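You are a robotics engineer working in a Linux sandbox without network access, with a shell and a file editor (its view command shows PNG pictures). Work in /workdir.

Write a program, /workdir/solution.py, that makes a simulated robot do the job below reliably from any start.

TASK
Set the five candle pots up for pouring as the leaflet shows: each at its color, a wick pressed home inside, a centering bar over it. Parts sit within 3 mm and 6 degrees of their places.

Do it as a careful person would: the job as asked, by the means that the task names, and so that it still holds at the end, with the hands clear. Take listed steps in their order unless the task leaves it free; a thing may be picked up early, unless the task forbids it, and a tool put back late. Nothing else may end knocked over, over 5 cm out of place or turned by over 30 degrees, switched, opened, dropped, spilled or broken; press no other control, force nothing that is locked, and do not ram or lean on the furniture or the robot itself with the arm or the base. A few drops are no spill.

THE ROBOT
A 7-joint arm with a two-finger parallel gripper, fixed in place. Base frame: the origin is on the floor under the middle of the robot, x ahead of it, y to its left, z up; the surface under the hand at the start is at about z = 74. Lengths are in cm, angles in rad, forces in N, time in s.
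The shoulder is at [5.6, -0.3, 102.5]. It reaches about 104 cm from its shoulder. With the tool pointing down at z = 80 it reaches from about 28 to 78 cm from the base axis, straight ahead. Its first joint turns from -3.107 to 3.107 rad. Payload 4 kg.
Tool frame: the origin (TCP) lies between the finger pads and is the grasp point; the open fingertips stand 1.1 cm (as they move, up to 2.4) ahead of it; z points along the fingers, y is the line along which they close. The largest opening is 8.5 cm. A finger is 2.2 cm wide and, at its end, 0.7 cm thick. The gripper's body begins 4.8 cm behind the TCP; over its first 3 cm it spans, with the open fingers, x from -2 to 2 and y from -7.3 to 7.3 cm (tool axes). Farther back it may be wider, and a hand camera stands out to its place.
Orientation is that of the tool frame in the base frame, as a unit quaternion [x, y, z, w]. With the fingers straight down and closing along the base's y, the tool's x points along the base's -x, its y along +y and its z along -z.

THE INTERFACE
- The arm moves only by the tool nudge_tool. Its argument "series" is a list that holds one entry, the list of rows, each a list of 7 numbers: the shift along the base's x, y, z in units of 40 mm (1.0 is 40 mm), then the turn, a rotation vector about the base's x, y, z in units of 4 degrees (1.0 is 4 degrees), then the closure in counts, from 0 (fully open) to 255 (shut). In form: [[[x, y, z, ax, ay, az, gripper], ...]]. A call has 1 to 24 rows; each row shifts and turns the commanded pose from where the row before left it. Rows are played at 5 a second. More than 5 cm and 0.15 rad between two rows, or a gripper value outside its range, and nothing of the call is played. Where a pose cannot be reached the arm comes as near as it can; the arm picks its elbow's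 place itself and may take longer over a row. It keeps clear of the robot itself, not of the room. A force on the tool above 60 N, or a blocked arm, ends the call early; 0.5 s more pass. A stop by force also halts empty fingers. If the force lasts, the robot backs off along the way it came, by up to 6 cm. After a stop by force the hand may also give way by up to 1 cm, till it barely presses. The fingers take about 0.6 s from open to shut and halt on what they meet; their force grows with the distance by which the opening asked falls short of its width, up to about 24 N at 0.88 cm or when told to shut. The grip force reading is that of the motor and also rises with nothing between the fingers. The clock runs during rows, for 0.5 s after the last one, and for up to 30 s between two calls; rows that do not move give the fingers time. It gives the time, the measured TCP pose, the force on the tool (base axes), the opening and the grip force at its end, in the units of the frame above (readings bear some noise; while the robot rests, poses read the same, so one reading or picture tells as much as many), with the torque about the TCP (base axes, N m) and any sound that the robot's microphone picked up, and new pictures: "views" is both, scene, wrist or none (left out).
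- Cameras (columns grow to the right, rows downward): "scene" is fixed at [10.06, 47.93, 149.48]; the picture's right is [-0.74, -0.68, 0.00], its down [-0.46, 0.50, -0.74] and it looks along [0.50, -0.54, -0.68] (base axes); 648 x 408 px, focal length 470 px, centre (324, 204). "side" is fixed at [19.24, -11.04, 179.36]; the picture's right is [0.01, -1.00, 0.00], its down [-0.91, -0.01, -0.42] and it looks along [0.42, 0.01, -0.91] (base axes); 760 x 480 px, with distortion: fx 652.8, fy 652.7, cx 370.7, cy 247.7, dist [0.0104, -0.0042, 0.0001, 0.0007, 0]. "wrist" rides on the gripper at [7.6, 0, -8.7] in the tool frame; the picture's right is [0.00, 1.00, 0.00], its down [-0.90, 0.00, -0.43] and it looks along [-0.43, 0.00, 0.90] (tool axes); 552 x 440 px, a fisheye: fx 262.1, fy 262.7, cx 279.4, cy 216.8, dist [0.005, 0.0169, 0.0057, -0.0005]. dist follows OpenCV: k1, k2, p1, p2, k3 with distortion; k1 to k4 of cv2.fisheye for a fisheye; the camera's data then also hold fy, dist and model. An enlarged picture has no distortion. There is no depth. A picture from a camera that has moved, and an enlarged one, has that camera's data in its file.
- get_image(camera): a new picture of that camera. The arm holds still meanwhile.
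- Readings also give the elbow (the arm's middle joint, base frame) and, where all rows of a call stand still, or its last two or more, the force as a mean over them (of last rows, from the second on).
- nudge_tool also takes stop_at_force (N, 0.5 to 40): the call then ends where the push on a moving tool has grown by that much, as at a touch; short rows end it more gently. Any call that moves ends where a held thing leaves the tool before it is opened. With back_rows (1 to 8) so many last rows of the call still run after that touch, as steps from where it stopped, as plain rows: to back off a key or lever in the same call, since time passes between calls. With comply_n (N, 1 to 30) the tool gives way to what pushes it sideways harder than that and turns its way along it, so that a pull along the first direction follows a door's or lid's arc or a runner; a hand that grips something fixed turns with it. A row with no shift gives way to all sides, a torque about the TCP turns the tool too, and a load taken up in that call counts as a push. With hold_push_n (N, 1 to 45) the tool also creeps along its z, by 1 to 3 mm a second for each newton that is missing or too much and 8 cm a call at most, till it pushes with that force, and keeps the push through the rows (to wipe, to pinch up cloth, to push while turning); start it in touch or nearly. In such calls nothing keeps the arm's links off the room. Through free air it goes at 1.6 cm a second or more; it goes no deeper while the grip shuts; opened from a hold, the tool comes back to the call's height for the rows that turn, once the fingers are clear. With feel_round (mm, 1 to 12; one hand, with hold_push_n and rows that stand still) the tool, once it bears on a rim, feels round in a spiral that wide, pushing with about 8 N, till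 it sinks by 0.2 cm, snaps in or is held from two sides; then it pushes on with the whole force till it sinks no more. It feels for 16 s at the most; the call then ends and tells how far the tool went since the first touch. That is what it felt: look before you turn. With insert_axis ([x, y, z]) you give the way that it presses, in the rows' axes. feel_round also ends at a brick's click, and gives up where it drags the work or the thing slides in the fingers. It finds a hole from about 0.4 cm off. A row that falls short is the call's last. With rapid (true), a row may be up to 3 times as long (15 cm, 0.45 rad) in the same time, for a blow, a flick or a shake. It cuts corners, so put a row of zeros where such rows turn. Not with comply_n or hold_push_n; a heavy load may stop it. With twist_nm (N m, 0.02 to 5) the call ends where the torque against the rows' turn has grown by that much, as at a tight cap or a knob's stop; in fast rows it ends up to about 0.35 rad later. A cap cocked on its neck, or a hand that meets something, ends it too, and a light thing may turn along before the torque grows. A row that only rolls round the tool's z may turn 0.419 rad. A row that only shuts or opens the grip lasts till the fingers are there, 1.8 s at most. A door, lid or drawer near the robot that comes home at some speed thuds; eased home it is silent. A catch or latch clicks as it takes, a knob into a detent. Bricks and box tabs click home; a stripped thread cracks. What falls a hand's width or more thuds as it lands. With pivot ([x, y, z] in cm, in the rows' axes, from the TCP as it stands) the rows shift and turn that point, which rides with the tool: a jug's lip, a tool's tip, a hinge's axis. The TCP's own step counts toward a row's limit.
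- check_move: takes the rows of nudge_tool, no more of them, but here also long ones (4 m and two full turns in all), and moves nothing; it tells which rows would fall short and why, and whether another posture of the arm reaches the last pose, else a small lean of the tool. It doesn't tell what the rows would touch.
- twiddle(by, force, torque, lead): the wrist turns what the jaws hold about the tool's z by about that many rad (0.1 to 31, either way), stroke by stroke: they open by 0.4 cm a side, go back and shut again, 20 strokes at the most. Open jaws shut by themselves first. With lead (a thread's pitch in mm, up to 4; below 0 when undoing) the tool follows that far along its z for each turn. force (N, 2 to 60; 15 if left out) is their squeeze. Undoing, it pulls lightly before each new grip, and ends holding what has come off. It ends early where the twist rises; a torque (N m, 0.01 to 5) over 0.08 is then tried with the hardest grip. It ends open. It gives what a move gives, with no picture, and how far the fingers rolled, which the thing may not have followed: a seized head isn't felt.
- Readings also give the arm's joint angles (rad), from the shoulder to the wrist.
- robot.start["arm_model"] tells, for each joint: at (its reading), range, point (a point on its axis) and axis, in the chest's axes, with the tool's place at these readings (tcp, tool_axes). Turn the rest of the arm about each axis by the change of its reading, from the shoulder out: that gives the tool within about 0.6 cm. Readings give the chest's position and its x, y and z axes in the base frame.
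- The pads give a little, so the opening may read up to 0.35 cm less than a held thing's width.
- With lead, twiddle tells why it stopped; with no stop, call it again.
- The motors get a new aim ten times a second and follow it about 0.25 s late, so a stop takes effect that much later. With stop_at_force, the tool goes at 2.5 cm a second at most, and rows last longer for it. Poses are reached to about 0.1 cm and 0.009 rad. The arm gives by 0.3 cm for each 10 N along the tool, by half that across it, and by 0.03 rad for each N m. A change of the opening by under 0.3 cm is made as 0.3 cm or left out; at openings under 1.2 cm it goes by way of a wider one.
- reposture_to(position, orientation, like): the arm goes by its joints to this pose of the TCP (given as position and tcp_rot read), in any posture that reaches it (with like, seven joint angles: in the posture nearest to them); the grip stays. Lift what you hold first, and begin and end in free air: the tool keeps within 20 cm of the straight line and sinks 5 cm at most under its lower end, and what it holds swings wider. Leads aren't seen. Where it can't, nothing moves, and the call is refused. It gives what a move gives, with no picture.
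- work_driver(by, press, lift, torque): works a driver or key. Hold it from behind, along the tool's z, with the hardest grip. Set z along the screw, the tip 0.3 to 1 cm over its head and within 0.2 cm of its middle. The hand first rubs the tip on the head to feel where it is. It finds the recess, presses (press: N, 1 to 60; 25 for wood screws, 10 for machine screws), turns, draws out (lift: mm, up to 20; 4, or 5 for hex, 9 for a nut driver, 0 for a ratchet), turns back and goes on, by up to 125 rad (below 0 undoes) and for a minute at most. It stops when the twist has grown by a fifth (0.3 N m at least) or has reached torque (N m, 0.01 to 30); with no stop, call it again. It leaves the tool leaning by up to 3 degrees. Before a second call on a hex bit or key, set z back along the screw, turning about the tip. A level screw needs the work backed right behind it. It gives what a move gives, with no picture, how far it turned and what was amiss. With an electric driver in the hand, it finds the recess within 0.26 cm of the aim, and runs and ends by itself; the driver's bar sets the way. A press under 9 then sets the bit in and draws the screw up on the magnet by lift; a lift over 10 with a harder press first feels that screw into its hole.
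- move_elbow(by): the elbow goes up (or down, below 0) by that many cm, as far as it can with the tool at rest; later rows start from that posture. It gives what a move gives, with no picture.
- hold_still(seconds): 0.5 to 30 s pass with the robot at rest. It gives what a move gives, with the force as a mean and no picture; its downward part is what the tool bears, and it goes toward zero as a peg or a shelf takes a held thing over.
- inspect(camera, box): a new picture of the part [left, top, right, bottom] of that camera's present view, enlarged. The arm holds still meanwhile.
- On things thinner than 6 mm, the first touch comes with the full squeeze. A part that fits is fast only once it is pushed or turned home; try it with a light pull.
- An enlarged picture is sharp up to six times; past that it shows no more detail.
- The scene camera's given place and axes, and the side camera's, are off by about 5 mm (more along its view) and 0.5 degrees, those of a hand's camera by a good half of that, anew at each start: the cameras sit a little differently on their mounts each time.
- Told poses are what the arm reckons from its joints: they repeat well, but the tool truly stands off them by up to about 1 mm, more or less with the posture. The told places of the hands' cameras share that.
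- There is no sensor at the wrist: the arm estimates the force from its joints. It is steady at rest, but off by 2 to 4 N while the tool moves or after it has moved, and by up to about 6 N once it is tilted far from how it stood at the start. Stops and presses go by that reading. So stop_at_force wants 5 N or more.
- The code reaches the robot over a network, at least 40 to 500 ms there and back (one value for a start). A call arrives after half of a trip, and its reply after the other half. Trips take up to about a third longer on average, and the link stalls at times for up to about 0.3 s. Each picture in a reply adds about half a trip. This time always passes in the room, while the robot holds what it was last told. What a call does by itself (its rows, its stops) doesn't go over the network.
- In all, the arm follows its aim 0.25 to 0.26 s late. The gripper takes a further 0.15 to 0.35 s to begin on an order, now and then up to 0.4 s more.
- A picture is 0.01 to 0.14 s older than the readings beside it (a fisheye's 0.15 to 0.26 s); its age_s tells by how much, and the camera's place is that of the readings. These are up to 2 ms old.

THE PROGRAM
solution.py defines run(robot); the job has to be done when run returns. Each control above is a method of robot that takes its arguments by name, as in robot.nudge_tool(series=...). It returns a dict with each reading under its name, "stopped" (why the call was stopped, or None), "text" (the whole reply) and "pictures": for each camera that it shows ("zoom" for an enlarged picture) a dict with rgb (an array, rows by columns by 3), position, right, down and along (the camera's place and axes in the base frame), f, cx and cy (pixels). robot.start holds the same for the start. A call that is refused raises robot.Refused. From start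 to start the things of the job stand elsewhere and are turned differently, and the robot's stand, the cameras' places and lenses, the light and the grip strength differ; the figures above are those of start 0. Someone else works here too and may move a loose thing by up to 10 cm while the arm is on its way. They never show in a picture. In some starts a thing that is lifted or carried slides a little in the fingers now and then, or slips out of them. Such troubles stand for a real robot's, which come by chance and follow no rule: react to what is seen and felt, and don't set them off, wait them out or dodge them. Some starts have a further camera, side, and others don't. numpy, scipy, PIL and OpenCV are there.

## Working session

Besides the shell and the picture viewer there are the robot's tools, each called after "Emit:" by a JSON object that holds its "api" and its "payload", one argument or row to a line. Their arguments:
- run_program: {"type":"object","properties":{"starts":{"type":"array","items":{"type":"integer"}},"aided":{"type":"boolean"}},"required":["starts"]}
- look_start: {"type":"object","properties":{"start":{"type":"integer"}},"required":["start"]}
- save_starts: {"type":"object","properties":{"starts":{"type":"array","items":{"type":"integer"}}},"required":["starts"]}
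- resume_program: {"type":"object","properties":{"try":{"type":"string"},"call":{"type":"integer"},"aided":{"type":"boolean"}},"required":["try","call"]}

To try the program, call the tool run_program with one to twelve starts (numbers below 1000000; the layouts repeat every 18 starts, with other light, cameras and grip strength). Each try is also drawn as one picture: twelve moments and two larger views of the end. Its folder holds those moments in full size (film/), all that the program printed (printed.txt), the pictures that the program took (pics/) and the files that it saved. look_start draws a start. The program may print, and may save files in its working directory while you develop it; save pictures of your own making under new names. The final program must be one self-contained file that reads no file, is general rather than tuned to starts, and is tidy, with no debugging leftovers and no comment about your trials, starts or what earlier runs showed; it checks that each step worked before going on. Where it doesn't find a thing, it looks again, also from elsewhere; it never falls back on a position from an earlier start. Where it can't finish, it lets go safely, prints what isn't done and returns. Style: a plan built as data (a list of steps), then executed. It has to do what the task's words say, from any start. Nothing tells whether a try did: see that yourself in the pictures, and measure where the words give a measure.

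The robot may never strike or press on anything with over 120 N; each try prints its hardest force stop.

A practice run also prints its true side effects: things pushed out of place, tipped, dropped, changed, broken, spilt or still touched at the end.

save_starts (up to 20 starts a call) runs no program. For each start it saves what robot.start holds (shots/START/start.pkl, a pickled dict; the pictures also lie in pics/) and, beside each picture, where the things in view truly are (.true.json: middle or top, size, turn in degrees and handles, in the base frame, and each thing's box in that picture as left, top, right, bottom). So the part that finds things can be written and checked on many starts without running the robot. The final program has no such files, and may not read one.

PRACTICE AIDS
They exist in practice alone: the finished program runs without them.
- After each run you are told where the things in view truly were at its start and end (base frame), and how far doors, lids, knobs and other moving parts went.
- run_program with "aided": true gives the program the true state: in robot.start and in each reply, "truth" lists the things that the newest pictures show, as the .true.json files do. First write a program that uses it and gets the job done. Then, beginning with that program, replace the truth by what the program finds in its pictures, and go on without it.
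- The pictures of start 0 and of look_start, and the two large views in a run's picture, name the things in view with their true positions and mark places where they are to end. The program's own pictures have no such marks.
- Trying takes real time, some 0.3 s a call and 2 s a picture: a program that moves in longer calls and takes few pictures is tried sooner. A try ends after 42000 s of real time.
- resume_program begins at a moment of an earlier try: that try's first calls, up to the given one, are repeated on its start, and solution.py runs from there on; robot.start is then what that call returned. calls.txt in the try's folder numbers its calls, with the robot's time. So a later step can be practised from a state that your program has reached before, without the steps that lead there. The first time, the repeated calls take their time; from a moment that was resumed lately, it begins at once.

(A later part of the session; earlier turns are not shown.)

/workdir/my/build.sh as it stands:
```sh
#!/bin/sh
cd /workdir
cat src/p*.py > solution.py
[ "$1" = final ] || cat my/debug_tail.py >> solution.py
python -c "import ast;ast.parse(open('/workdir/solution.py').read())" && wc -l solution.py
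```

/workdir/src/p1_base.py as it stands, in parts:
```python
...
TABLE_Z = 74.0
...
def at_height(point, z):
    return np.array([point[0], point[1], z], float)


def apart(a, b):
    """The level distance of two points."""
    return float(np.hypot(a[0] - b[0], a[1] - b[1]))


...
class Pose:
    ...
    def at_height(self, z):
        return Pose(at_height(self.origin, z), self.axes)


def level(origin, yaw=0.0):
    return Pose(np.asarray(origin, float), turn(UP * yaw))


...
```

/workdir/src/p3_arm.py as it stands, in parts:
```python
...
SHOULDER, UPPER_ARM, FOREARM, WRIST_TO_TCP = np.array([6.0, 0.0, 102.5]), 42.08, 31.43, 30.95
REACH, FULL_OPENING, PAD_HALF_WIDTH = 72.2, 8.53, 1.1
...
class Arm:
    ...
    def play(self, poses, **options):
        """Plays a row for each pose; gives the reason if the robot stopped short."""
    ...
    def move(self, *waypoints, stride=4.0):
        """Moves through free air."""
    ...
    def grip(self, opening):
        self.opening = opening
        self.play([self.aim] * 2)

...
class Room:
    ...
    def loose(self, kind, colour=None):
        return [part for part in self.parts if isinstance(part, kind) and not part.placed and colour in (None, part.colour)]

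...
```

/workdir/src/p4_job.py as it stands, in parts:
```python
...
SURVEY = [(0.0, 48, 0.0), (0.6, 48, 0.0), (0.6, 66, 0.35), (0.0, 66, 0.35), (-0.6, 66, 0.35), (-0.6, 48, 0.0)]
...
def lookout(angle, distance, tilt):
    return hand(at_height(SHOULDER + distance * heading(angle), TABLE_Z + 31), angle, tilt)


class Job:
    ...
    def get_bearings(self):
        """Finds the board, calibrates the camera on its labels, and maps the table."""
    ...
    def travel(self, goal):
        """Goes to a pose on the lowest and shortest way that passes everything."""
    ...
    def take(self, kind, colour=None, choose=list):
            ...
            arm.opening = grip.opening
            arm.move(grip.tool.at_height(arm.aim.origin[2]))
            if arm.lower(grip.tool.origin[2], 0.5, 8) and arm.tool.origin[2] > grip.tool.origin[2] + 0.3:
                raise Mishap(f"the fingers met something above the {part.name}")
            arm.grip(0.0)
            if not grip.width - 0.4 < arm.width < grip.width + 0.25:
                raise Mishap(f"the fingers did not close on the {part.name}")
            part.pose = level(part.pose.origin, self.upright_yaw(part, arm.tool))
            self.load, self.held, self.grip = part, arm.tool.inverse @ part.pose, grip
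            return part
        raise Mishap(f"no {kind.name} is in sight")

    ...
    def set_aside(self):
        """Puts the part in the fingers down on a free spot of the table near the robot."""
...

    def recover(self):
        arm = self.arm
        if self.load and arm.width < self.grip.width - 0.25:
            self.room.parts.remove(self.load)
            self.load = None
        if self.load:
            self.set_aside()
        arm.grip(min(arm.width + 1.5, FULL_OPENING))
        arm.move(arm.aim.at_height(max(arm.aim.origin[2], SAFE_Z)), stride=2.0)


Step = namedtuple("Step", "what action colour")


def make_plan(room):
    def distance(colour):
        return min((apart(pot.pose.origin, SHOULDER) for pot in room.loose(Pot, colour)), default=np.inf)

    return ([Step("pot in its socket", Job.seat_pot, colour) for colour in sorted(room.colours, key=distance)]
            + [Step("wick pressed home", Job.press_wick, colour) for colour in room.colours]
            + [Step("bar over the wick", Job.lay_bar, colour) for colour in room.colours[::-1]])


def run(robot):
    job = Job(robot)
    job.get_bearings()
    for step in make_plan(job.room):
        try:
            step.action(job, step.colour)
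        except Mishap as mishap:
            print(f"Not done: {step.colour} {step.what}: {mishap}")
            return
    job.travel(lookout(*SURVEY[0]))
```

View /workdir/runs/010_start0/film.png

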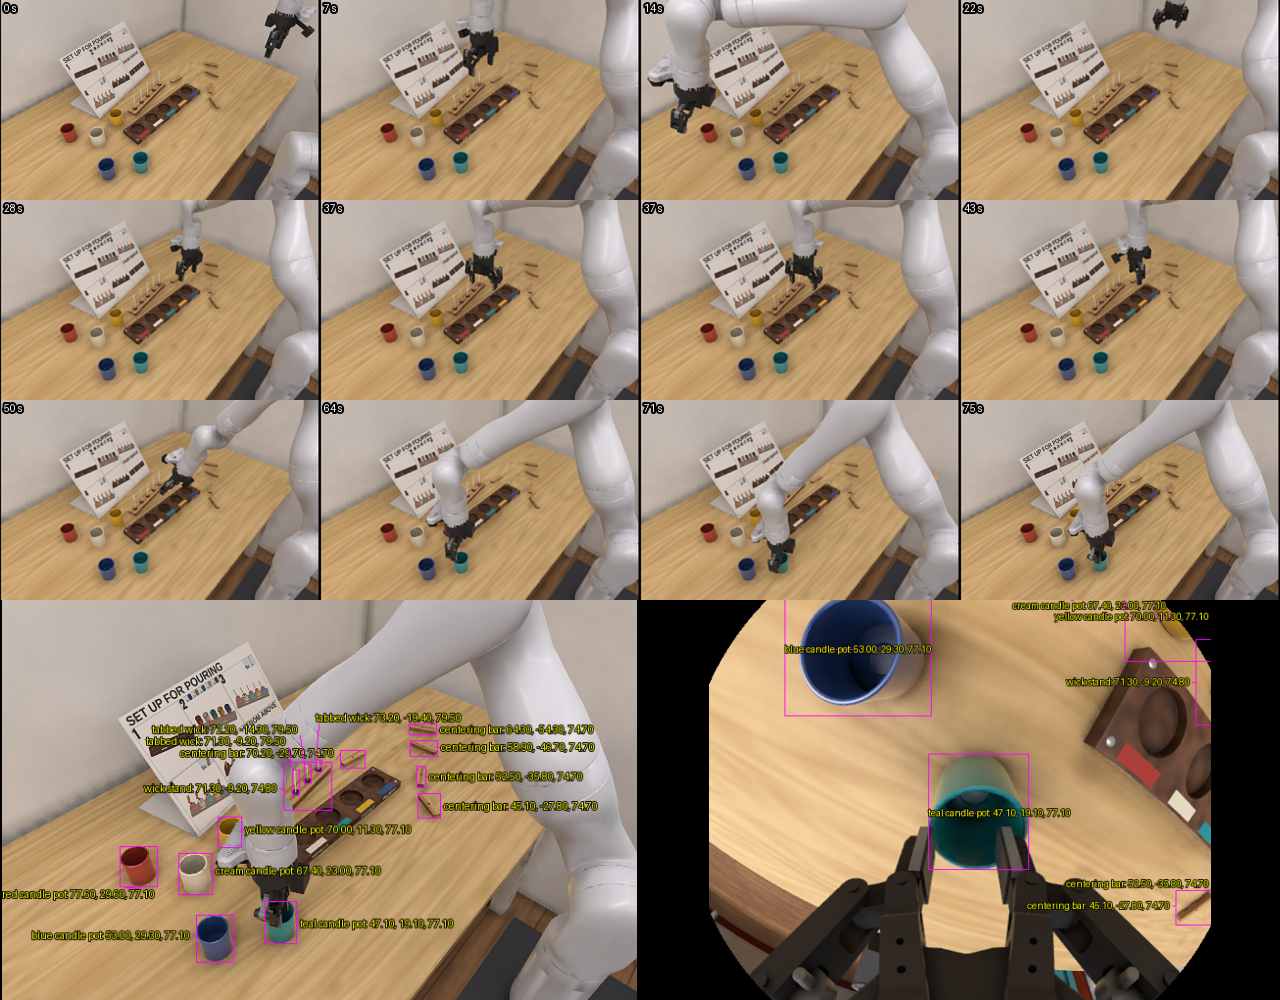

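```bash
cd /workdir && ls runs/010_start0 runs/010_start0/film; cat runs/010_start0/calls.txt | tail -4; head -c 1500 runs/006_start0/printed.txt
```

```text
runs/010_start0:
calls.txt
film
film.png
log.txt
log2.pkl
pics
printed.txt
solution.py

runs/010_start0/film:
00_0s.png
01_7s.png
02_14s.png
03_22s.png
04_28s.png
05_37s.png
06_37s.png
07_43s.png
08_50s.png
09_64s.png
10_71s.png
11_75s.png
29 66.8 s nudge_tool
30 70.7 s nudge_tool
31 72.7 s nudge_tool
32 75.1 s nudge_tool
repost {'time_s': 6.4, 'position': [49.98, 15.09, 99.99], 'tcp_rot': [1.0, 0.001, -0.001, 0.001], 'force': [1.6, -3.6, -0.1], 'moment': [0.36, 0.41, 0.0], 'width': 8.53, 'finger_force': 0.0}
atpot {'time_s': 9.3, 'position': [46.22, 19.45, 79.18], 'tcp_rot': [1.0, 0.0, -0.001, 0.002], 'force': [0.9, -0.5, 0.1], 'moment': [-0.05, 0.24, -0.1], 'width': 7.0, 'finger_force': 0.1}
grip {'time_s': 11.2, 'position': [46.18, 19.45, 79.25], 'tcp_rot': [1.0, 0.0, -0.002, 0.001], 'force': [1.5, -0.9, -0.3], 'moment': [0.22, 0.36, 0.04], 'width': 5.56, 'finger_force': 23.6}
lift {'time_s': 12.6, 'position': [46.2, 19.47, 89.24], 'tcp_rot': [1.0, 0.001, -0.001, 0.001], 'force': [0.5, -0.5, -0.9], 'moment': [0.04, -0.03, 0.11], 'width': 5.56, 'finger_force': 23.7}
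hover {'time_s': 16.5, 'position': [59.6, -7.82, 82.18], 'tcp_rot': [1.0, 0.0, 0.002, 0.001], 'force': [0.6, -1.7, 0.1], 'moment': [0.33, 0.01, -0.12], 'width': 5.56, 'finger_force': 24.1}
[{'name': 'teal candle pot', 'centre': [59.5, -7.9, 80.0], 'size': [5.6, 5.6, 6.2], 'yaw': -30.0, 'tilt': 0, 'foot_top_z': [76.9, 83.1]}]
down {'stopped': "stopped in row 10: the force on the tool changed by as much as was asked; the commanded pose now lies on the row's line, as far along as the tool got", 'time_s': 19.7, 'position': [59.58, -7.83, 80.04], 'tcp_rot': [1.0, 0.0, 0.001, 0.001], 'force': [-0.4, -1.1, 1.7], 'moment': [0.09, -0.01, 0.05], 'width': 5.56, 'finger_force': 24.2, 'stopped in row 10': "the force on the tool changed by as 
```

```bash
cd /workdir && python - <<'E'
s=open('src/p4_job.py').read()
a=s.index('    def recover(self):')
s=s[:a]+'''    def recover(self):
        """Gets the hand empty and clear after a mishap."""
        arm = self.arm
        arm.play([arm.aim] * 3)
        if self.load and arm.width < self.grip.width - 0.25:
            self.load.pose = level(at_height(self.load.pose.origin, self.rest_z), self.load.pose.yaw)
            self.load = None
        if self.load:
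            self.set_aside()
        arm.grip(min(arm.width + 0.8, FULL_OPENING))
        arm.move(arm.aim.at_height(max(arm.aim.origin[2], TABLE_Z + 13)), stride=2.0)


Step = namedtuple("Step", "what action colour")


def make_plan(room):
    def distance(colour):
        return min((apart(pot.pose.origin, SHOULDER) for pot in room.loose(Pot, colour)), default=np.inf)

    return ([Step("pot in its socket", Job.seat_pot, colour) for colour in sorted(room.colours, key=distance)]
            + [Step("wick pressed home", Job.press_wick, colour) for colour in room.colours]
            + [Step("bar over the wick", Job.lay_bar, colour) for colour in room.colours[::-1]])


def run(robot):
    job = Job(robot)
    job.get_bearings()
    for step in make_plan(job.room):
        for _ in range(3):
            try:
                step.action(job, step.colour)
                break
            except Mishap as mishap:
                job.recover()
        else:
            print(f"Not done: {step.colour} {step.what}")
            return
    job.travel(lookout(*SURVEY[0]))
'''
s=s.replace("            self.load, self.held, self.grip = part,","            self.rest_z = part.pose.origin[2]\n            self.load, self.held, self.grip = part,")
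open('src/p4_job.py','w').write(s)
E
my/build.sh
```

```text
1220 solution.py
```

Emit:
{"api": "run_program", "payload": {
  "starts": [0,1,2],
  "aided": true
}}

```text
start 0: the program ran to its end; ended at 205 s after 97 calls; force stops 0; side effects: none; picture: runs/011_start0/film.png
truly, at the start (base frame, cm): red candle pot middle [77.6, 29.6, 77.1], turned 59.0 degrees; centering bar middle [45.1, -27.8, 74.7], turned -28.0 degrees; cream candle pot middle [67.4, 23.0, 77.1], turned 137.0 degrees; centering bar middle [52.5, -35.8, 74.7], turned -59.0 degrees; teal candle pot middle [46.2, 19.5, 77.1], turned -29.0 degrees; centering bar middle [70.2, -29.7, 74.7], turned 84.0 degrees; yellow candle pot middle [70.0, 11.3, 77.1], turned -116.0 degrees; centering bar middle [64.3, -54.3, 74.7], turned -155.0 degrees; blue candle pot middle [53.0, 29.3, 77.1], turned 149.0 degrees; centering bar middle [58.9, -46.7, 74.7], turned -176.0 degrees; tabbed wick middle [69.4, 1.0, 79.5], turned -80.0 degrees; tabbed wick middle [70.3, -4.1, 79.5], turned -80.0 degrees; tabbed wick middle [71.3, -9.2, 79.5], turned -80.0 degrees; tabbed wick middle [72.2, -14.3, 79.5], turned -80.0 degrees; tabbed wick middle [73.2, -19.4, 79.5], turned -80.0 degrees
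truly, at the end (base frame, cm): red candle pot middle [74.5, 26.1, 77.1], turned 55.0 degrees; centering bar middle [45.1, -27.8, 74.7], turned -28.0 degrees; cream candle pot middle [59.6, 0.4, 77.9], turned 116.0 degrees; centering bar middle [52.5, -35.8, 74.7], turned -59.0 degrees; teal candle pot middle [59.6, -8.0, 77.9], turned -56.0 degrees; centering bar middle [70.2, -29.7, 74.7], turned 84.0 degrees; yellow candle pot middle [59.6, -16.4, 77.9], turned -124.0 degrees; centering bar middle [64.3, -54.3, 74.7], turned -155.0 degrees; blue candle pot middle [59.6, -24.9, 77.9], turned 117.0 degrees; centering bar middle [58.9, -46.7, 74.7], turned -176.0 degrees; tabbed wick middle [69.4, 1.0, 79.5], turned -80.0 degrees; tabbed wick middle [70.3, -4.1, 79.5], turned -80.0 degrees; tabbed wick middle [71.3, -9.2, 79.5], turned -80.0 degrees; tabbed wick middle [72.2, -14.3, 79.5], turned -80.0 degrees; tabbed wick middle [73.2, -19.4, 79.5], turned -80.0 degrees; leaflet middle [91.1, -3.2, 87.3], turned -78.0 degrees
MISHAP seat_pot red call 88 stopped in row 8: the held thing left the tool; the commanded pose is now the measured one
MISHAP seat_pot red call 91 there is no clear way
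MISHAP seat_pot red call 94 there is no clear way
Not done: red pot in its socket

start 1: the program ran to its end; ended at 477 s after 265 calls; force stops 0; side effects: none; picture: runs/011_start1/film.png
truly, at the start (base frame, cm): red candle pot middle [74.6, 43.2, 77.1], turned -84.0 degrees; centering bar middle [40.4, -7.0, 74.7], turned 78.0 degrees; cream candle pot middle [73.3, 34.2, 77.1], turned -55.0 degrees; centering bar middle [63.8, -20.6, 74.7], turned -115.0 degrees; teal candle pot middle [47.6, 32.2, 77.1], turned -46.0 degrees; centering bar middle [73.1, -25.6, 74.7], turned -137.0 degrees; yellow candle pot middle [71.0, 22.8, 77.1], turned -79.0 degrees; centering bar middle [45.9, -25.9, 74.7], turned -97.0 degrees; blue candle pot middle [63.8, 42.0, 77.1], turned 116.0 degrees; centering bar middle [61.9, -30.3, 74.7], turned 19.0 degrees; tabbed wick middle [74.3, 11.1, 79.5], turned -94.0 degrees; tabbed wick middle [73.9, 5.9, 79.5], turned -94.0 degrees; tabbed wick middle [73.5, 0.8, 79.5], turned -94.0 degrees; tabbed wick middle [73.2, -4.4, 79.5], turned -94.0 degrees; tabbed wick middle [72.8, -9.6, 79.5], turned -94.0 degrees
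truly, at the end (base frame, cm): red candle pot middle [59.6, 23.8, 77.9], turned -115.0 degrees; centering bar middle [59.6, -1.3, 81.4], turned 0.0 degrees; cream candle pot middle [59.7, 15.4, 77.9], turned -83.0 degrees; centering bar middle [59.6, 7.0, 81.4], turned -180.0 degrees; teal candle pot middle [59.6, 7.1, 77.9], turned -84.0 degrees; centering bar middle [73.1, -25.6, 74.7], turned -137.0 degrees; yellow candle pot middle [59.6, -1.3, 77.9], turned -98.0 degrees; centering bar middle [59.7, 15.4, 81.4], turned 0.0 degrees; blue candle pot middle [59.6, -9.8, 77.9], turned 79.0 degrees; centering bar middle [59.7, 23.7, 81.4], turned 0.0 degrees; tabbed wick middle [59.6, 23.8, 80.1], turned -113.0 degrees; tabbed wick middle [59.7, 15.4, 80.1], turned -102.0 degrees; tabbed wick middle [59.6, 7.1, 80.1], turned -109.0 degrees; tabbed wick middle [59.6, -1.3, 80.1], turned -90.0 degrees; tabbed wick middle [59.6, -9.8, 80.1], turned -80.0 degrees; wick stand middle [73.5, 0.8, 74.8], turned -94.0 degrees
MISHAP lay_bar blue call 256 there is no clear way
MISHAP lay_bar blue call 259 there is no clear way
MISHAP lay_bar blue call 262 there is no clear way
Not done: blue bar over the wick

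start 2: the program ran to its end; ended at 493 s after 258 calls; force stops 0; side effects: none; picture: runs/011_start2/film.png
truly, at the start (base frame, cm): red candle pot middle [82.4, 33.2, 77.1], turned 41.0 degrees; centering bar middle [48.8, -13.0, 74.7], turned -105.0 degrees; cream candle pot middle [72.6, 26.8, 77.1], turned -80.0 degrees; centering bar middle [64.9, -30.4, 74.7], turned 70.0 degrees; teal candle pot middle [60.4, 21.6, 77.1], turned 91.0 degrees; centering bar middle [76.8, -33.2, 74.7], turned -37.0 degrees; yellow candle pot middle [72.2, 15.4, 77.1], turned -60.0 degrees; centering bar middle [42.5, -38.7, 74.7], turned -23.0 degrees; blue candle pot middle [46.0, 25.3, 77.1], turned -17.0 degrees; centering bar middle [56.6, -38.1, 74.7], turned 86.0 degrees; tabbed wick middle [73.5, 2.6, 79.5], turned -105.0 degrees; tabbed wick middle [72.2, -2.4, 79.5], turned -105.0 degrees; tabbed wick middle [70.8, -7.4, 79.5], turned -105.0 degrees; tabbed wick middle [69.5, -12.4, 79.5], turned -105.0 degrees; tabbed wick middle [68.1, -17.4, 79.5], turned -105.0 degrees; wick stand middle [70.8, -7.4, 74.8], turned -105.0 degrees
truly, at the end (base frame, cm): red candle pot middle [59.6, 8.8, 77.9], turned 19.0 degrees; centering bar middle [59.7, -8.1, 81.4], turned 0.0 degrees; cream candle pot middle [59.6, 0.3, 77.9], turned -102.0 degrees; centering bar middle [64.9, -30.4, 74.7], turned 70.0 degrees; teal candle pot middle [59.6, -8.0, 77.9], turned 69.0 degrees; centering bar middle [76.8, -33.2, 74.7], turned -37.0 degrees; yellow candle pot middle [59.6, -16.4, 77.9], turned -73.0 degrees; centering bar middle [59.6, 8.8, 81.4], turned 0.0 degrees; blue candle pot middle [59.6, -24.8, 77.9], turned -49.0 degrees;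 centering bar middle [59.7, 0.3, 81.4], turned -180.0 degrees; tabbed wick middle [59.6, 8.8, 80.1], turned -109.0 degrees; tabbed wick middle [59.6, 0.3, 80.1], turned -112.0 degrees; tabbed wick middle [59.6, -8.0, 80.1], turned -101.0 degrees; tabbed wick middle [59.6, -16.4, 80.1], turned -95.0 degrees; tabbed wick middle [59.6, -24.8, 80.1], turned -89.0 degrees; wick stand middle [70.8, -7.4, 74.8], turned -105.0 degrees
MISHAP lay_bar yellow call 249 there is no clear way
MISHAP lay_bar yellow call 252 there is no clear way
MISHAP lay_bar yellow call 255 there is no clear way
Not done: yellow bar over the wick
```

```bash
cd /workdir && cat > my/lg.sh <<'E'
#!/bin/sh
# usage: lg.sh RUN FROMCALL TOCALL
awk -v a=$2 -v b=$3 '{ if ($1 ~ /^[0-9]+$/) n=$1; if (n+0>=a && n+0<=b) print }' /workdir/runs/$1/log.txt | sed 's/stopped in row/STOP/; s/; the commanded.*//; s/the force on the tool changed by as much as was asked/force/; s/{.stop_at_force.: \([0-9]*\)}/saf\1/; s/ candle pot//; s/centering //; s/tabbed //' | cut -c1-170
E
chmod +x my/lg.sh; my/lg.sh 011_start0 27 97
```

```text
27 nudge 14  t66 [46.12, 19.58, 87.03] F [-0.7, -1.6, -0.4] w 8.53  
28 get_image pic 12
   fit [46.16 19.65 80.2 ] d [-0.04 -0.03  0.  ] rot [0. 0. 0.] borne 0.72 truth teal [46.2, 19.5, 77.1] 0 -29.0
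  - choose_grip
      pot [46.16 19.65 80.2 ] cost 0.00 twist 0.00 lean 0.00 open 7.2
29 nudge 2  t69 [46.11, 19.71, 87.04] F [0.0, -1.6, 0.4] w 7.2  
30 nudge 16 saf8 t72 [46.07, 19.72, 79.06] F [0.1, -0.7, 1.6] w 7.2  
31 nudge 2  t74 [46.04, 19.73, 79.05] F [0.6, -1.0, 0.9] w 5.47  
32 nudge 5  t76 [46.12, 19.75, 82.24] F [0.3, -2.2, -2.1] w 5.47  
33 nudge 19  t80 [59.46, -7.63, 82.39] F [-0.3, -0.4, -1.1] w 5.47  
34 inspect pic 13
   fit [59.48 -7.46 83.49] d [-0.05 -0.3   0.06] rot [ 0.02 -0.25  0.49] borne 0.92 truth teal [59.5, -7.7, 80.5] 0 -56.0
35 nudge 2  t82 [59.56, -7.92, 81.51] F [0.7, -2.2, -0.7] w 5.47  
  - sink 0.25 0.2
36 nudge 10 saf6 t85 [59.57, -7.96, 79.86] F [-0.3, -2.4, 1.1] w 5.47  STOP 10: force
      above -0.04
37 nudge 2  t86 [59.57, -7.96, 79.86] F [-0.4, -2.2, 0.8] w 6.64  
38 nudge 7  t88 [59.58, -7.94, 86.88] F [-0.2, -1.4, -1.0] w 6.64  
39 inspect pic 14
   fit [59.6  -7.75 81.  ] d [0.   0.02 0.  ] rot [0. 0. 0.] borne 0.91 truth teal [59.6, -8.0, 77.9] 0 -56.0
== seat_pot blue
  - choose_grip
      pot [53.   29.47 80.2 ] cost 0.00 twist 0.00 lean 0.00 open 7.2
40 nudge 16  t93 [52.88, 29.46, 86.95] F [0.3, -1.9, 0.7] w 8.53  
41 get_image pic 15
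   fit [52.98 29.56 80.2 ] d [0.24 0.18 0.  ] rot [0. 0. 0.] borne 0.78 truth blue [53.0, 29.3, 77.1] 0 149.0
  - choose_grip
      pot [52.98 29.56 80.2 ] cost 0.00 twist 0.00 lean 0.00 open 7.2
42 nudge 2  t95 [52.93, 29.6, 87.01] F [1.0, -1.6, -0.1] w 7.24  
43 nudge 16 saf8 t99 [52.89, 29.58, 78.97] F [0.4, -1.5, 1.3] w 7.24  
44 nudge 2  t101 [52.92, 29.56, 79.02] F [0.1, -1.7, 0.3] w 5.56  
45 nudge 5  t102 [52.93, 29.58, 82.2] F [0.4, -1.4, -2.3] w 5.56  
46 nudge 24  t109 [52.69, -13.03, 82.35] F [-1.1, -1.1, -1.5] w 5.56  
47 nudge 9  t111 [59.58, -24.46, 82.35] F [-0.9, -0.5, -1.1] w 5.56  
48 inspect pic 16
   fit [ 59.58 -24.31  83.47] d [-0.05 -0.18  0.06] rot [ 0.02 -0.29  0.35] borne 0.91 truth blue [59.5, -24.6, 80.4] 0 117.0
49 nudge 2  t112 [59.61, -24.64, 81.52] F [1.9, -0.9, -1.6] w 5.56  
50 nudge 2  t114 [59.62, -24.76, 81.45] F [0.5, -2.1, -0.7] w 5.56  
  - sink 0.25 0.2
51 nudge 10 saf6 t117 [59.7, -24.77, 79.86] F [0.7, -1.0, 2.5] w 5.56  STOP 10: force
      above -0.02
52 nudge 2  t119 [59.6, -24.82, 79.83] F [-0.5, -1.0, 0.6] w 6.72  
53 nudge 7  t121 [59.58, -24.83, 86.87] F [0.5, -1.7, -0.4] w 6.72  
54 inspect pic 17
   fit [ 59.7  -24.61  81.  ] d [ 0.06 -0.04  0.  ] rot [0. 0. 0.] borne 0.95 truth blue [59.6, -24.9, 77.9] 0 117.0
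== seat_pot yellow
  - choose_grip
      pot [69.85 11.38 80.2 ] cost 0.00 twist 0.00 lean 0.00 open 7.2
55 nudge 16  t125 [69.82, 11.34, 86.94] F [0.7, -2.0, -0.9] w 8.53  
56 get_image pic 18
   fit [69.94 11.56 80.2 ] d [ 0.1  -0.04  0.  ] rot [0. 0. 0.] borne 0.95 truth yellow [70.0, 11.3, 77.1] 0 -116.0
  - choose_grip
      pot [69.94 11.56 80.2 ] cost 0.00 twist 0.00 lean 0.00 open 7.2
57 nudge 2  t128 [69.9, 11.52, 86.97] F [0.5, -1.7, 0.1] w 7.2  
58 nudge 16 saf8 t132 [69.95, 11.57, 78.94] F [0.3, -2.0, 0.4] w 7.2  
59 nudge 2  t134 [69.96, 11.55, 78.96] F [0.5, -1.0, 1.0] w 5.52  
60 nudge 5  t136 [69.95, 11.59, 82.23] F [0.4, -2.5, -1.5] w 5.52  
61 nudge 24  t142 [59.61, -16.18, 82.16] F [-0.1, -1.7, -1.2] w 5.47  
62 inspect pic 19
   fit [ 59.67 -16.05  83.09] d [ 0.07 -0.11  0.31] rot [ 0.05 -0.48  0.24] borne 0.91 truth yellow [59.6, -16.3, 80.1] 0 -124.0
63 nudge 2  t143 [59.55, -16.28, 81.64] F [0.4, -1.0, 0.1] w 5.47  
  - sink 0.25 0.2
64 nudge 10 saf6 t146 [59.59, -16.33, 80.03] F [-0.6, -1.3, 3.9] w 5.47  
      above -0.04
65 nudge 2  t147 [59.58, -16.33, 79.83] F [0.5, -1.0, 0.2] w 6.64  
66 nudge 7  t149 [59.56, -16.32, 86.87] F [-0.3, -0.9, -2.3] w 6.64  
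67 inspect pic 20
   fit [ 59.69 -16.14  81.  ] d [0.07 0.03 0.  ] rot [0. 0. 0.] borne 0.89 truth yellow [59.6, -16.4, 77.9] 0 -124.0
== seat_pot cream
  - choose_grip
      pot [67.34 23.38 80.2 ] cost 0.00 twist 0.00 lean 0.00 open 7.2
68 nudge 17  t154 [67.29, 23.27, 86.96] F [0.5, -1.2, 0.4] w 8.53  
69 get_image pic 21
   fit [67.39 23.27 80.2 ] d [ 0.08 -0.12  0.  ] rot [0. 0. 0.] borne 0.99 truth cream [67.4, 23.0, 77.1] 0 137.0
  - choose_grip
      pot [67.39 23.27 80.2 ] cost 0.00 twist 0.00 lean 0.00 open 7.2
70 nudge 2  t156 [67.38, 23.22, 86.99] F [0.0, -2.3, 0.0] w 7.24  
71 nudge 16 saf8 t160 [67.37, 23.22, 79.0] F [0.1, -1.5, 1.1] w 7.24  
72 nudge 2  t162 [67.39, 23.25, 79.05] F [-0.2, -1.1, 0.8] w 5.6  
73 nudge 5  t164 [67.4, 23.27, 82.2] F [-0.9, -2.0, -2.0] w 5.6  
74 nudge 15  t167 [59.51, 0.59, 82.38] F [0.4, -0.2, -1.3] w 5.6  
75 inspect pic 22
   fit [59.56  0.76 83.47] d [ 0.04 -0.16  0.06] rot [-0.06 -0.28  0.09] borne 0.91 truth cream [59.5, 0.5, 80.4] 0 116.0
76 nudge 2  t169 [59.46, 0.38, 81.5] F [-0.8, -0.8, -0.6] w 5.6  
77 nudge 2  t170 [59.59, 0.47, 81.5] F [-0.5, -1.2, -0.9] w 5.6  
  - sink 0.25 0.2
78 nudge 10 saf6 t173 [59.61, 0.5, 79.84] F [-0.9, -1.1, 4.1] w 5.6  
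      above -0.07
79 nudge 2  t174 [59.59, 0.5, 79.72] F [0.7, -0.7, 1.1] w 6.72  
80 nudge 7  t176 [59.66, 0.45, 86.78] F [-1.4, -0.4, -0.1] w 6.72  
81 inspect pic 23
   fit [59.66  0.65 81.  ] d [0.08 0.02 0.  ] rot [0. 0. 0.] borne 0.92 truth cream [59.6, 0.4, 77.9] 0 116.0
== seat_pot red
  - choose_grip
      pot [77.45 29.8  80.2 ] cost 0.24 twist 0.00 lean 0.24 open 7.2
82 nudge 15  t180 [77.44, 29.78, 87.01] F [0.6, -1.8, 0.3] w 8.53  
83 get_image pic 24
   fit [77.6  29.84 80.2 ] d [-0.07 -0.15  0.  ] rot [0. 0. 0.] borne 0.74 truth red [77.6, 29.6, 77.1] 0 59.0
  - choose_grip
      pot [77.6  29.84 80.2 ] cost 0.24 twist 0.00 lean 0.24 open 7.2
84 nudge 2  t183 [77.51, 29.83, 87.05] F [0.0, -2.4, -0.5] w 7.24  
85 nudge 16 saf8 t187 [77.58, 29.82, 79.03] F [0.9, -1.4, 0.1] w 7.24  
86 nudge 2  t189 [77.59, 29.81, 79.06] F [1.1, -1.6, -0.5] w 5.52  
87 nudge 5  t190 [77.55, 29.84, 82.29] F [1.0, -2.1, -1.8] w 5.52  
88 nudge 17  t193 [69.86, 20.99, 82.4] F [1.1, -1.1, 0.1] w 0.0  STOP 8: the held thing left the tool
!! MISHAP in seat_pot STOP 8: the held thing left the tool
  - recover
89 nudge 3  t194 [69.88, 21.01, 82.44] F [0.6, -0.7, 0.8] w 0.0  
90 nudge 2  t196 [69.88, 21.01, 82.44] F [0.4, -0.7, 1.0] w 0.8  
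91 nudge 5  t197 [69.83, 20.99, 86.99] F [0.9, -1.9, -0.8] w 0.8  
== seat_pot red
  - choose_grip
      pot [77.6  29.84 80.2 ] cost 0.24 twist 0.00 lean 0.24 open 7.2
!! MISHAP in seat_pot there is no clear way
  - recover
92 nudge 3  t200 [69.83, 20.99, 86.99] F [0.9, -2.1, -0.9] w 8.53  
93 nudge 2  t201 [69.83, 20.99, 86.99] F [1.1, -2.0, -1.0] w 8.53  
94 nudge 2  t202 [69.83, 20.99, 86.99] F [1.1, -2.1, -0.9] w 8.53  
== seat_pot red
  - choose_grip
      pot [77.6  29.84 80.2 ] cost 0.24 twist 0.00 lean 0.24 open 7.2
!! MISHAP in seat_pot there is no clear way
  - recover
95 nudge 3  t203 [69.83, 20.99, 86.99] F [1.1, -2.0, -0.9] w 8.53  
96 nudge 2  t204 [69.83, 20.99, 86.99] F [1.1, -2.0, -1.0] w 8.53  
97 nudge 2  t205 [69.83, 20.99, 86.99] F [1.1, -2.1, -0.9] w 8.53  
cpu 19
```

```bash
cd /workdir && ls && ls runs my src && wc -l src/* && cat src/p1_base.py
```

```text
my
pics
runs
shots
solution.py
src
start0
my:
a.png
b.png
ba0.py
base0.py
base1.py
build.sh
data.py
debug_tail.py
lg.sh
m_scene_a.png
m_scene_b.png
m_side_a.png
m_side_b.png
mosaic.py
mount0.npy
o1.txt
o2.txt
show.py
t_board.py
t_col.py
t_fine.py
t_parts.py
t_plan.py
t_x.py
v0.py

runs:
002_start0
003_start0
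004_start0
005_start0
006_start0
007_start0
008_start18
008_start19
008_start20
008_start21
008_start22
008_start23
008_start24
008_start25
008_start26
009_start27
009_start28
009_start29
009_start30
009_start31
009_start32
009_start33
009_start34
009_start35
010_start0
011_start0
011_start1
011_start2

src:
p1_base.py
p2_find.py
p3_arm.py
p4_job.py
  342 src/p1_base.py
  193 src/p2_find.py
  305 src/p3_arm.py
  316 src/p4_job.py
 1156 total
"""Sets five candle pots up for pouring: pots into the board, wicks into the pots, bars over the wicks.

Everything is found with the wrist camera, whose mount is first calibrated on the board's labels.
Lengths are in cm, angles in rad, forces in N; heights of things are above the table.
"""
from collections import namedtuple
from dataclasses import dataclass
from functools import cached_property

import cv2
import numpy as np
from scipy import ndimage
from scipy.optimize import least_squares
from scipy.spatial.transform import Rotation

# ---------------------------------------------------------------- the things

TABLE_Z = 74.0
BOARD_TOP, BOARD_HALF_LENGTH, BOARD_FRONT, BOARD_BACK = 2.05, 21.5, -5.1, 3.9
SOCKET_PITCH, SOCKET_FLOOR = 8.4, 0.8
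LABEL_AHEAD, LABEL_LENGTH, LABEL_WIDTH = 4.14, 5.2, 1.5
POT_RADIUS, POT_BORE, POT_HEIGHT, POT_FLOOR = 2.8, 2.5, 6.2, 0.5
WICK_LENGTH, WICK_RADIUS, TAB_RADIUS, TAB_TOP = 9.5, 0.16, 1.0, 0.15
STAND_LENGTH, STAND_WIDTH, STAND_TOP, STAND_FLOOR = 26.0, 4.4, 1.6, 0.8
BAR_LENGTH, BAR_WIDTH, BAR_HEIGHT, BAR_LUG, BAR_HOLE = 7.6, 1.8, 1.4, 0.3, 0.32
LEAFLET_WIDTH, LEAFLET_LENGTH, LEAFLET_LEAN, LEAFLET_FOOT = 42.0, 30.0, 0.52, 18.0
COLOURS = {"red", "cream", "teal", "yellow", "blue"}

X, Y, UP = np.eye(3)


# ---------------------------------------------------------------- geometry

def turn(vector):
    return Rotation.from_rotvec(vector).as_matrix()


def rotation_vector(matrix):
    return Rotation.from_matrix(matrix).as_rotvec()


def heading(angle):
    return np.array([np.cos(angle), np.sin(angle), 0.0])


def bearing(vector):
    return float(np.arctan2(vector[1], vector[0]))


def wrap(angle, period=2 * np.pi):
    return (angle + period / 2) % period - period / 2


def unit(vector):
    return vector / np.maximum(np.linalg.norm(vector, axis=-1, keepdims=True), 1e-9)


def at_height(point, z):
    return np.array([point[0], point[1], z], float)


def apart(a, b):
    """The level distance of two points."""
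    return float(np.hypot(a[0] - b[0], a[1] - b[1]))


@dataclass(frozen=True, eq=False)
class Pose:
    """A place and three axes (the matrix's columns)."""
    origin: np.ndarray
    axes: np.ndarray

    def __matmul__(self, other):
        return Pose(self.place(other.origin), self.axes @ other.axes)

    @property
    def inverse(self):
        return Pose(-self.origin @ self.axes, self.axes.T)

    @property
    def yaw(self):
        return bearing(self.axes[:, 0])

    @property
    def lean(self):
        return float(np.arccos(np.clip(self.axes[2, 2], -1, 1)))

    def place(self, local):
        return self.origin + np.asarray(local, float) @ self.axes.T

    def local(self, points):
        return (np.asarray(points, float) - self.origin) @ self.axes

    def moved(self, shift):
        return Pose(self.origin + shift, self.axes)

    def at_height(self, z):
        return Pose(at_height(self.origin, z), self.axes)


def level(origin, yaw=0.0):
    return Pose(np.asarray(origin, float), turn(UP * yaw))


# ---------------------------------------------------------------- pictures

def lightness(rgb):
    return np.log(rgb.mean(-1) + 12.0)


def redness(rgb):
    return np.log((rgb[..., 0] + 12.0) / (rgb[..., 1] + 12.0))


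def warmth(rgb):
    return np.log((rgb[..., 0] + rgb[..., 1] + 24.0) / (2 * rgb[..., 2] + 24.0))


def pixels(lens, local):
    """Where points given in the camera's axes lie in its picture (pixel i spans i to i + 1)."""
    x, y, z = local[..., 0], local[..., 1], local[..., 2]
    if lens.get("model") != "fisheye":
        z = np.maximum(z, 1e-3)
        return np.stack([lens["cx"] + lens["f"] * x / z, lens["cy"] + lens["f"] * y / z], -1)
    radius = np.hypot(x, y) + 1e-9
    angle = np.arctan2(radius, z)
    scale = angle * np.polyval([*lens["dist"][::-1], 1.0], angle ** 2) / radius
    return np.stack([lens["cx"] + lens["f"] * x * scale, lens["cy"] + lens["fy"] * y * scale], -1)


def told_camera(picture):
    u, _, vt = np.linalg.svd(np.stack([picture["right"], picture["down"], picture["along"]], 1))
    return Pose(np.asarray(picture["position"], float), u @ vt)


Tones = namedtuple("Tones", "red warm light")
Plan = namedtuple("Plan", "red warm light valid points step")


class View:
    """A wrist picture and its camera; `mount` is the camera's shift and turn from its told place."""

    def __init__(self, picture, mount):
        self.picture = picture
        self.rgb = np.asarray(picture["rgb"], np.float32)
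        self.told = told_camera(picture)
        self.remount(mount)

    def remount(self, mount):
        self.camera = self.told @ Pose(mount[:3], turn(mount[3:]))
        return self

    @cached_property
    def table(self):
        """The colour of the table in this picture."""
        rgb = self.rgb[::4, ::4]
        hue, saturation, _ = cv2.split(cv2.cvtColor(rgb / 255, cv2.COLOR_RGB2HSV))
        wooden = (hue > 28) & (hue < 50) & (saturation > 0.25) & (saturation < 0.6) & (rgb[..., 0] > 90)
        return np.median(rgb[wooden] if wooden.sum() > 50 else rgb.reshape(-1, 3), axis=0)

    def project(self, points):
        return pixels(self.picture, self.camera.local(points))

    def sample(self, uv):
        uv = (uv - 0.5).astype(np.float32)
        return cv2.remap(self.rgb, uv[..., 0], uv[..., 1], cv2.INTER_LINEAR, borderMode=cv2.BORDER_REPLICATE)

    def tones(self, points):
        """How much redder, warmer and lighter than the table the picture is at rows of points."""
        rgb = self.sample(self.project(points if np.ndim(points) == 3 else [points])).reshape(np.shape(points))
        return Tones(*(tone(rgb) - tone(self.table) for tone in (redness, warmth, lightness)))

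    def colour(self, points):
        """The pot colour that most of the points have, or None."""
        red, warm, light = np.median(self.tones(points), axis=1)
        if warm < -0.55:
            return "teal" if red < warm + 0.2 else "blue"
        if red > 0.26:
            return "red"
        if warm > 0.3:
            return "yellow"
        return "cream" if warm < -0.1 and red < -0.03 and light > -0.75 else None

    def inside(self, uv, margin=2):
        rows, columns = self.rgb.shape[:2]
        u, v = uv[..., 0], uv[..., 1]
        return (u > margin) & (u < columns - margin) & (v > margin) & (v < rows - margin)

    def clear(self, points):
        """Which points are in the picture, not behind the open fingers and not seen at too flat an angle."""
        rays = unit(points - self.camera.origin)
        x, y, z = np.moveaxis(rays @ self.camera.axes, -1, 0)
        free = (y < 0.13 * z) | ((np.abs(x) < 0.32 * z) & (y < 0.6 * z))
        return self.inside(self.project(points)) & (z > 0.45) & (rays[..., 2] < -0.55) & free

    def plan(self, z, step, margin=3.0):
        """The level plane at z as it would look from above, as far as the picture shows it."""
        coarse = at_height(self.camera.origin, z) + np.mgrid[-60:61.0, -60:61.0, :1].reshape(3, -1).T
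        shown = coarse[self.clear(coarse)]
        low, high = shown.min(0) - margin, shown.max(0) + margin
        x, y = np.mgrid[low[0]:high[0]:step, low[1]:high[1]:step]
        points = np.stack([x, y, np.full_like(x, z)], -1)
        return Plan(*self.tones(points), self.clear(points), points, step)


def peaks(score, least, spacing):
    """The row and column of local maxima, best first."""
    tops = np.argwhere((score == ndimage.maximum_filter(score, size=2 * spacing + 1)) & (score > least))
    kept = []
    for index in sorted(map(tuple, tops), key=lambda index: -score[index]):
        if all(apart(index, other) > spacing for other in kept):
            kept.append(index)
    return kept


def ring(image, radius, step, count=24):
    """A plan image as read on a circle round each place: one layer for each point of the circle."""
    moves = [np.float32([[1, 0, y], [0, 1, x]]) for x, y, _ in circle_points(radius / step, count)]
    return np.stack([cv2.warpAffine(image.astype(np.float32), move, image.shape[::-1], borderMode=cv2.BORDER_REPLICATE,
                                    flags=cv2.INTER_LINEAR | cv2.WARP_INVERSE_MAP) for move in moves])


def circle_points(radius, count=24):
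    return radius * np.array([heading(angle) for angle in (np.arange(count) + 0.5) * 2 * np.pi / count])


def box_mean(image, step, yaw, along, across):
    """The mean of a plan image over a turned rectangle, given by two spans, round each place."""
    size = int(np.hypot(max(map(abs, along)), max(map(abs, across))) / step) + 1
    x, y = np.mgrid[-size:size + 1, -size:size + 1] * step
    a, b = x * np.cos(yaw) + y * np.sin(yaw), y * np.cos(yaw) - x * np.sin(yaw)
    kernel = (np.clip(np.minimum(a - along[0], along[1] - a) / step + 0.5, 0, 1)
              * np.clip(np.minimum(b - across[0], across[1] - b) / step + 0.5, 0, 1))
    return cv2.filter2D(image.astype(np.float32), -1, (kernel / kernel.sum()).astype(np.float32),
                        borderType=cv2.BORDER_REPLICATE)


def best_matches(plan, score_at, yaws, least, spacing):
    """The score and pose of the best matches of a pattern that is tried at several yaws."""
    scores = np.stack([score_at(yaw) for yaw in yaws])
    best, which = scores.max(0), scores.argmax(0)
    return [(float(best[index]), level(plan.points[index], yaws[which[index]]))
            for index in peaks(best, least, int(spacing / plan.step))]


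# ---------------------------------------------------------------- fitting outlines to pictures

# An outline is a set of points on a thing's edges, in the thing's own axes, each with the edge's direction,
# the direction out of the shape, and the cue that tells how the picture changes on the way out.
Outline = namedtuple("Outline", "points tangents normals cues")
Edges = namedtuple("Edges", "uv normals scale found")
ANY, LIGHTER, DARKER = range(3)


def circle(z, radius, cue, count):
    out = circle_points(1.0, count)
    return Outline(UP * z + radius * out, np.cross(UP, out), out, np.full(count, cue))


def segment(start, end, out, cue, count):
    return Outline(np.linspace(start, end, count), np.tile(unit(np.subtract(end, start)), (count, 1)),
                   np.tile(out, (count, 1)), np.full(count, cue))


def joined(*outlines):
    return Outline(*(np.concatenate(parts) for parts in zip(*outlines)))


def only(outline, mask):
    return Outline(*(part[mask] for part in outline))


def edge_strengths(profiles, cues):
    """How well each spot on lines across an outline shows the edge that the line's cue names."""
    def slope(values):
        return 2 * ndimage.gaussian_filter1d(values, 2.2, axis=1, order=1)

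    light = slope(np.sqrt(profiles.max(-1))) / 6
    change = np.linalg.norm(slope(np.sqrt(profiles)), axis=-1) / 10 + np.abs(slope(redness(profiles)))
    return np.stack([change, light, -light])[cues, np.arange(len(cues))]


def find_edges(view, outline, pose, reach):
    """For each point of an outline, its edge in the picture; the whole may lie up to `reach` off."""
    uv = view.project(pose.place(outline.points))
    along = unit(view.project(pose.place(outline.points + 0.01 * outline.tangents)) - uv)
    across = along[:, ::-1] * [1, -1]
    outward = ((view.project(pose.place(outline.points + 0.01 * outline.normals)) - uv) * across).sum(1)
    across *= np.where(outward < 0, -1.0, 1.0)[:, None]
    scale = view.picture["f"] / np.linalg.norm(pose.place(outline.points) - view.camera.origin, axis=1)
    span = max(2.0, np.median(scale) * reach)
    offsets = np.arange(-1.5 * span - 4, 1.5 * span + 4.01, 0.5)
    lines = uv[:, None] + across[:, None] * offsets[None, :, None]
    strength = edge_strengths(np.mean([view.sample(lines + along[:, None] * k) for k in range(-2, 3)], 0), outline.cues)
    seen, each = view.inside(uv, 5), np.arange(len(uv))

    shifts = np.mgrid[-1:1:41j, -1:1:41j].reshape(2, -1) * span
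    spots = np.rint((across @ shifts - offsets[0]) * 2).astype(int)
    votes = np.tanh(ndimage.maximum_filter1d(strength, int(span / 4) | 1, axis=1) / 0.05) * seen[:, None]
    expected = across @ shifts[:, np.take_along_axis(votes, spots, 1).sum(0).argmax()]

    nearness = np.exp(-0.5 * ((offsets - expected[:, None]) / max(1.5, 0.4 * span)) ** 2)
    best = np.clip((strength * nearness).argmax(1), 1, len(offsets) - 2)
    for _ in range(4):
        best = np.clip(best + np.argmax([strength[each, best + k] for k in (-1, 0, 1)], 0) - 1, 1, len(offsets) - 2)
    before, top, after = (strength[each, best + k] for k in (-1, 0, 1))
    offset = offsets[best] + 0.25 * np.clip((after - before) / (2 * top - before - after + 1e-9), -2, 2)
    return Edges(uv + across * offset[:, None], across, scale, seen & (top > 0.012))


def misfit(view, outline, pose, edges):
    """How far each point of an outline lies from its edge, in cm."""
    return ((view.project(pose.place(outline.points)) - edges.uv) * edges.normals).sum(1) / edges.scale


def softened(residuals):
    """Residuals whose squares grow only slowly beyond 1, so that stray edges count little."""
    return np.sign(residuals) * np.sqrt(np.log1p(residuals ** 2))


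def fit_pose(view, outline, guess, spread, reaches, frame=np.eye(3)):
    """The pose at which an outline fits a picture, and the share of its points that edges bear out.

    `spread` tells how far the pose may lie from the guess: three shifts and three turns, in the axes `frame`.
    """
    spread = np.asarray(spread, float)
    free = np.eye(6)[spread > 0] * spread

    def posed(numbers):
        change = numbers @ free
        return Pose(guess.origin + frame @ change[:3], turn(frame @ change[3:]) @ guess.axes)

    def residuals(numbers):
        return np.concatenate([softened(misfit(view, outline, posed(numbers), edges)[edges.found] / noise), numbers])

    best = np.zeros(len(free))
    for reach in reaches:
        edges = find_edges(view, outline, posed(best), reach)
        noise = max(reach / 5, 0.5 / np.median(edges.scale))
        best = least_squares(residuals, best, max_nfev=25).x
    close = np.abs(misfit(view, outline, posed(best), edges)) < np.maximum(0.04, 1.0 / edges.scale)
    return posed(best), float(np.mean(edges.found & close))
```

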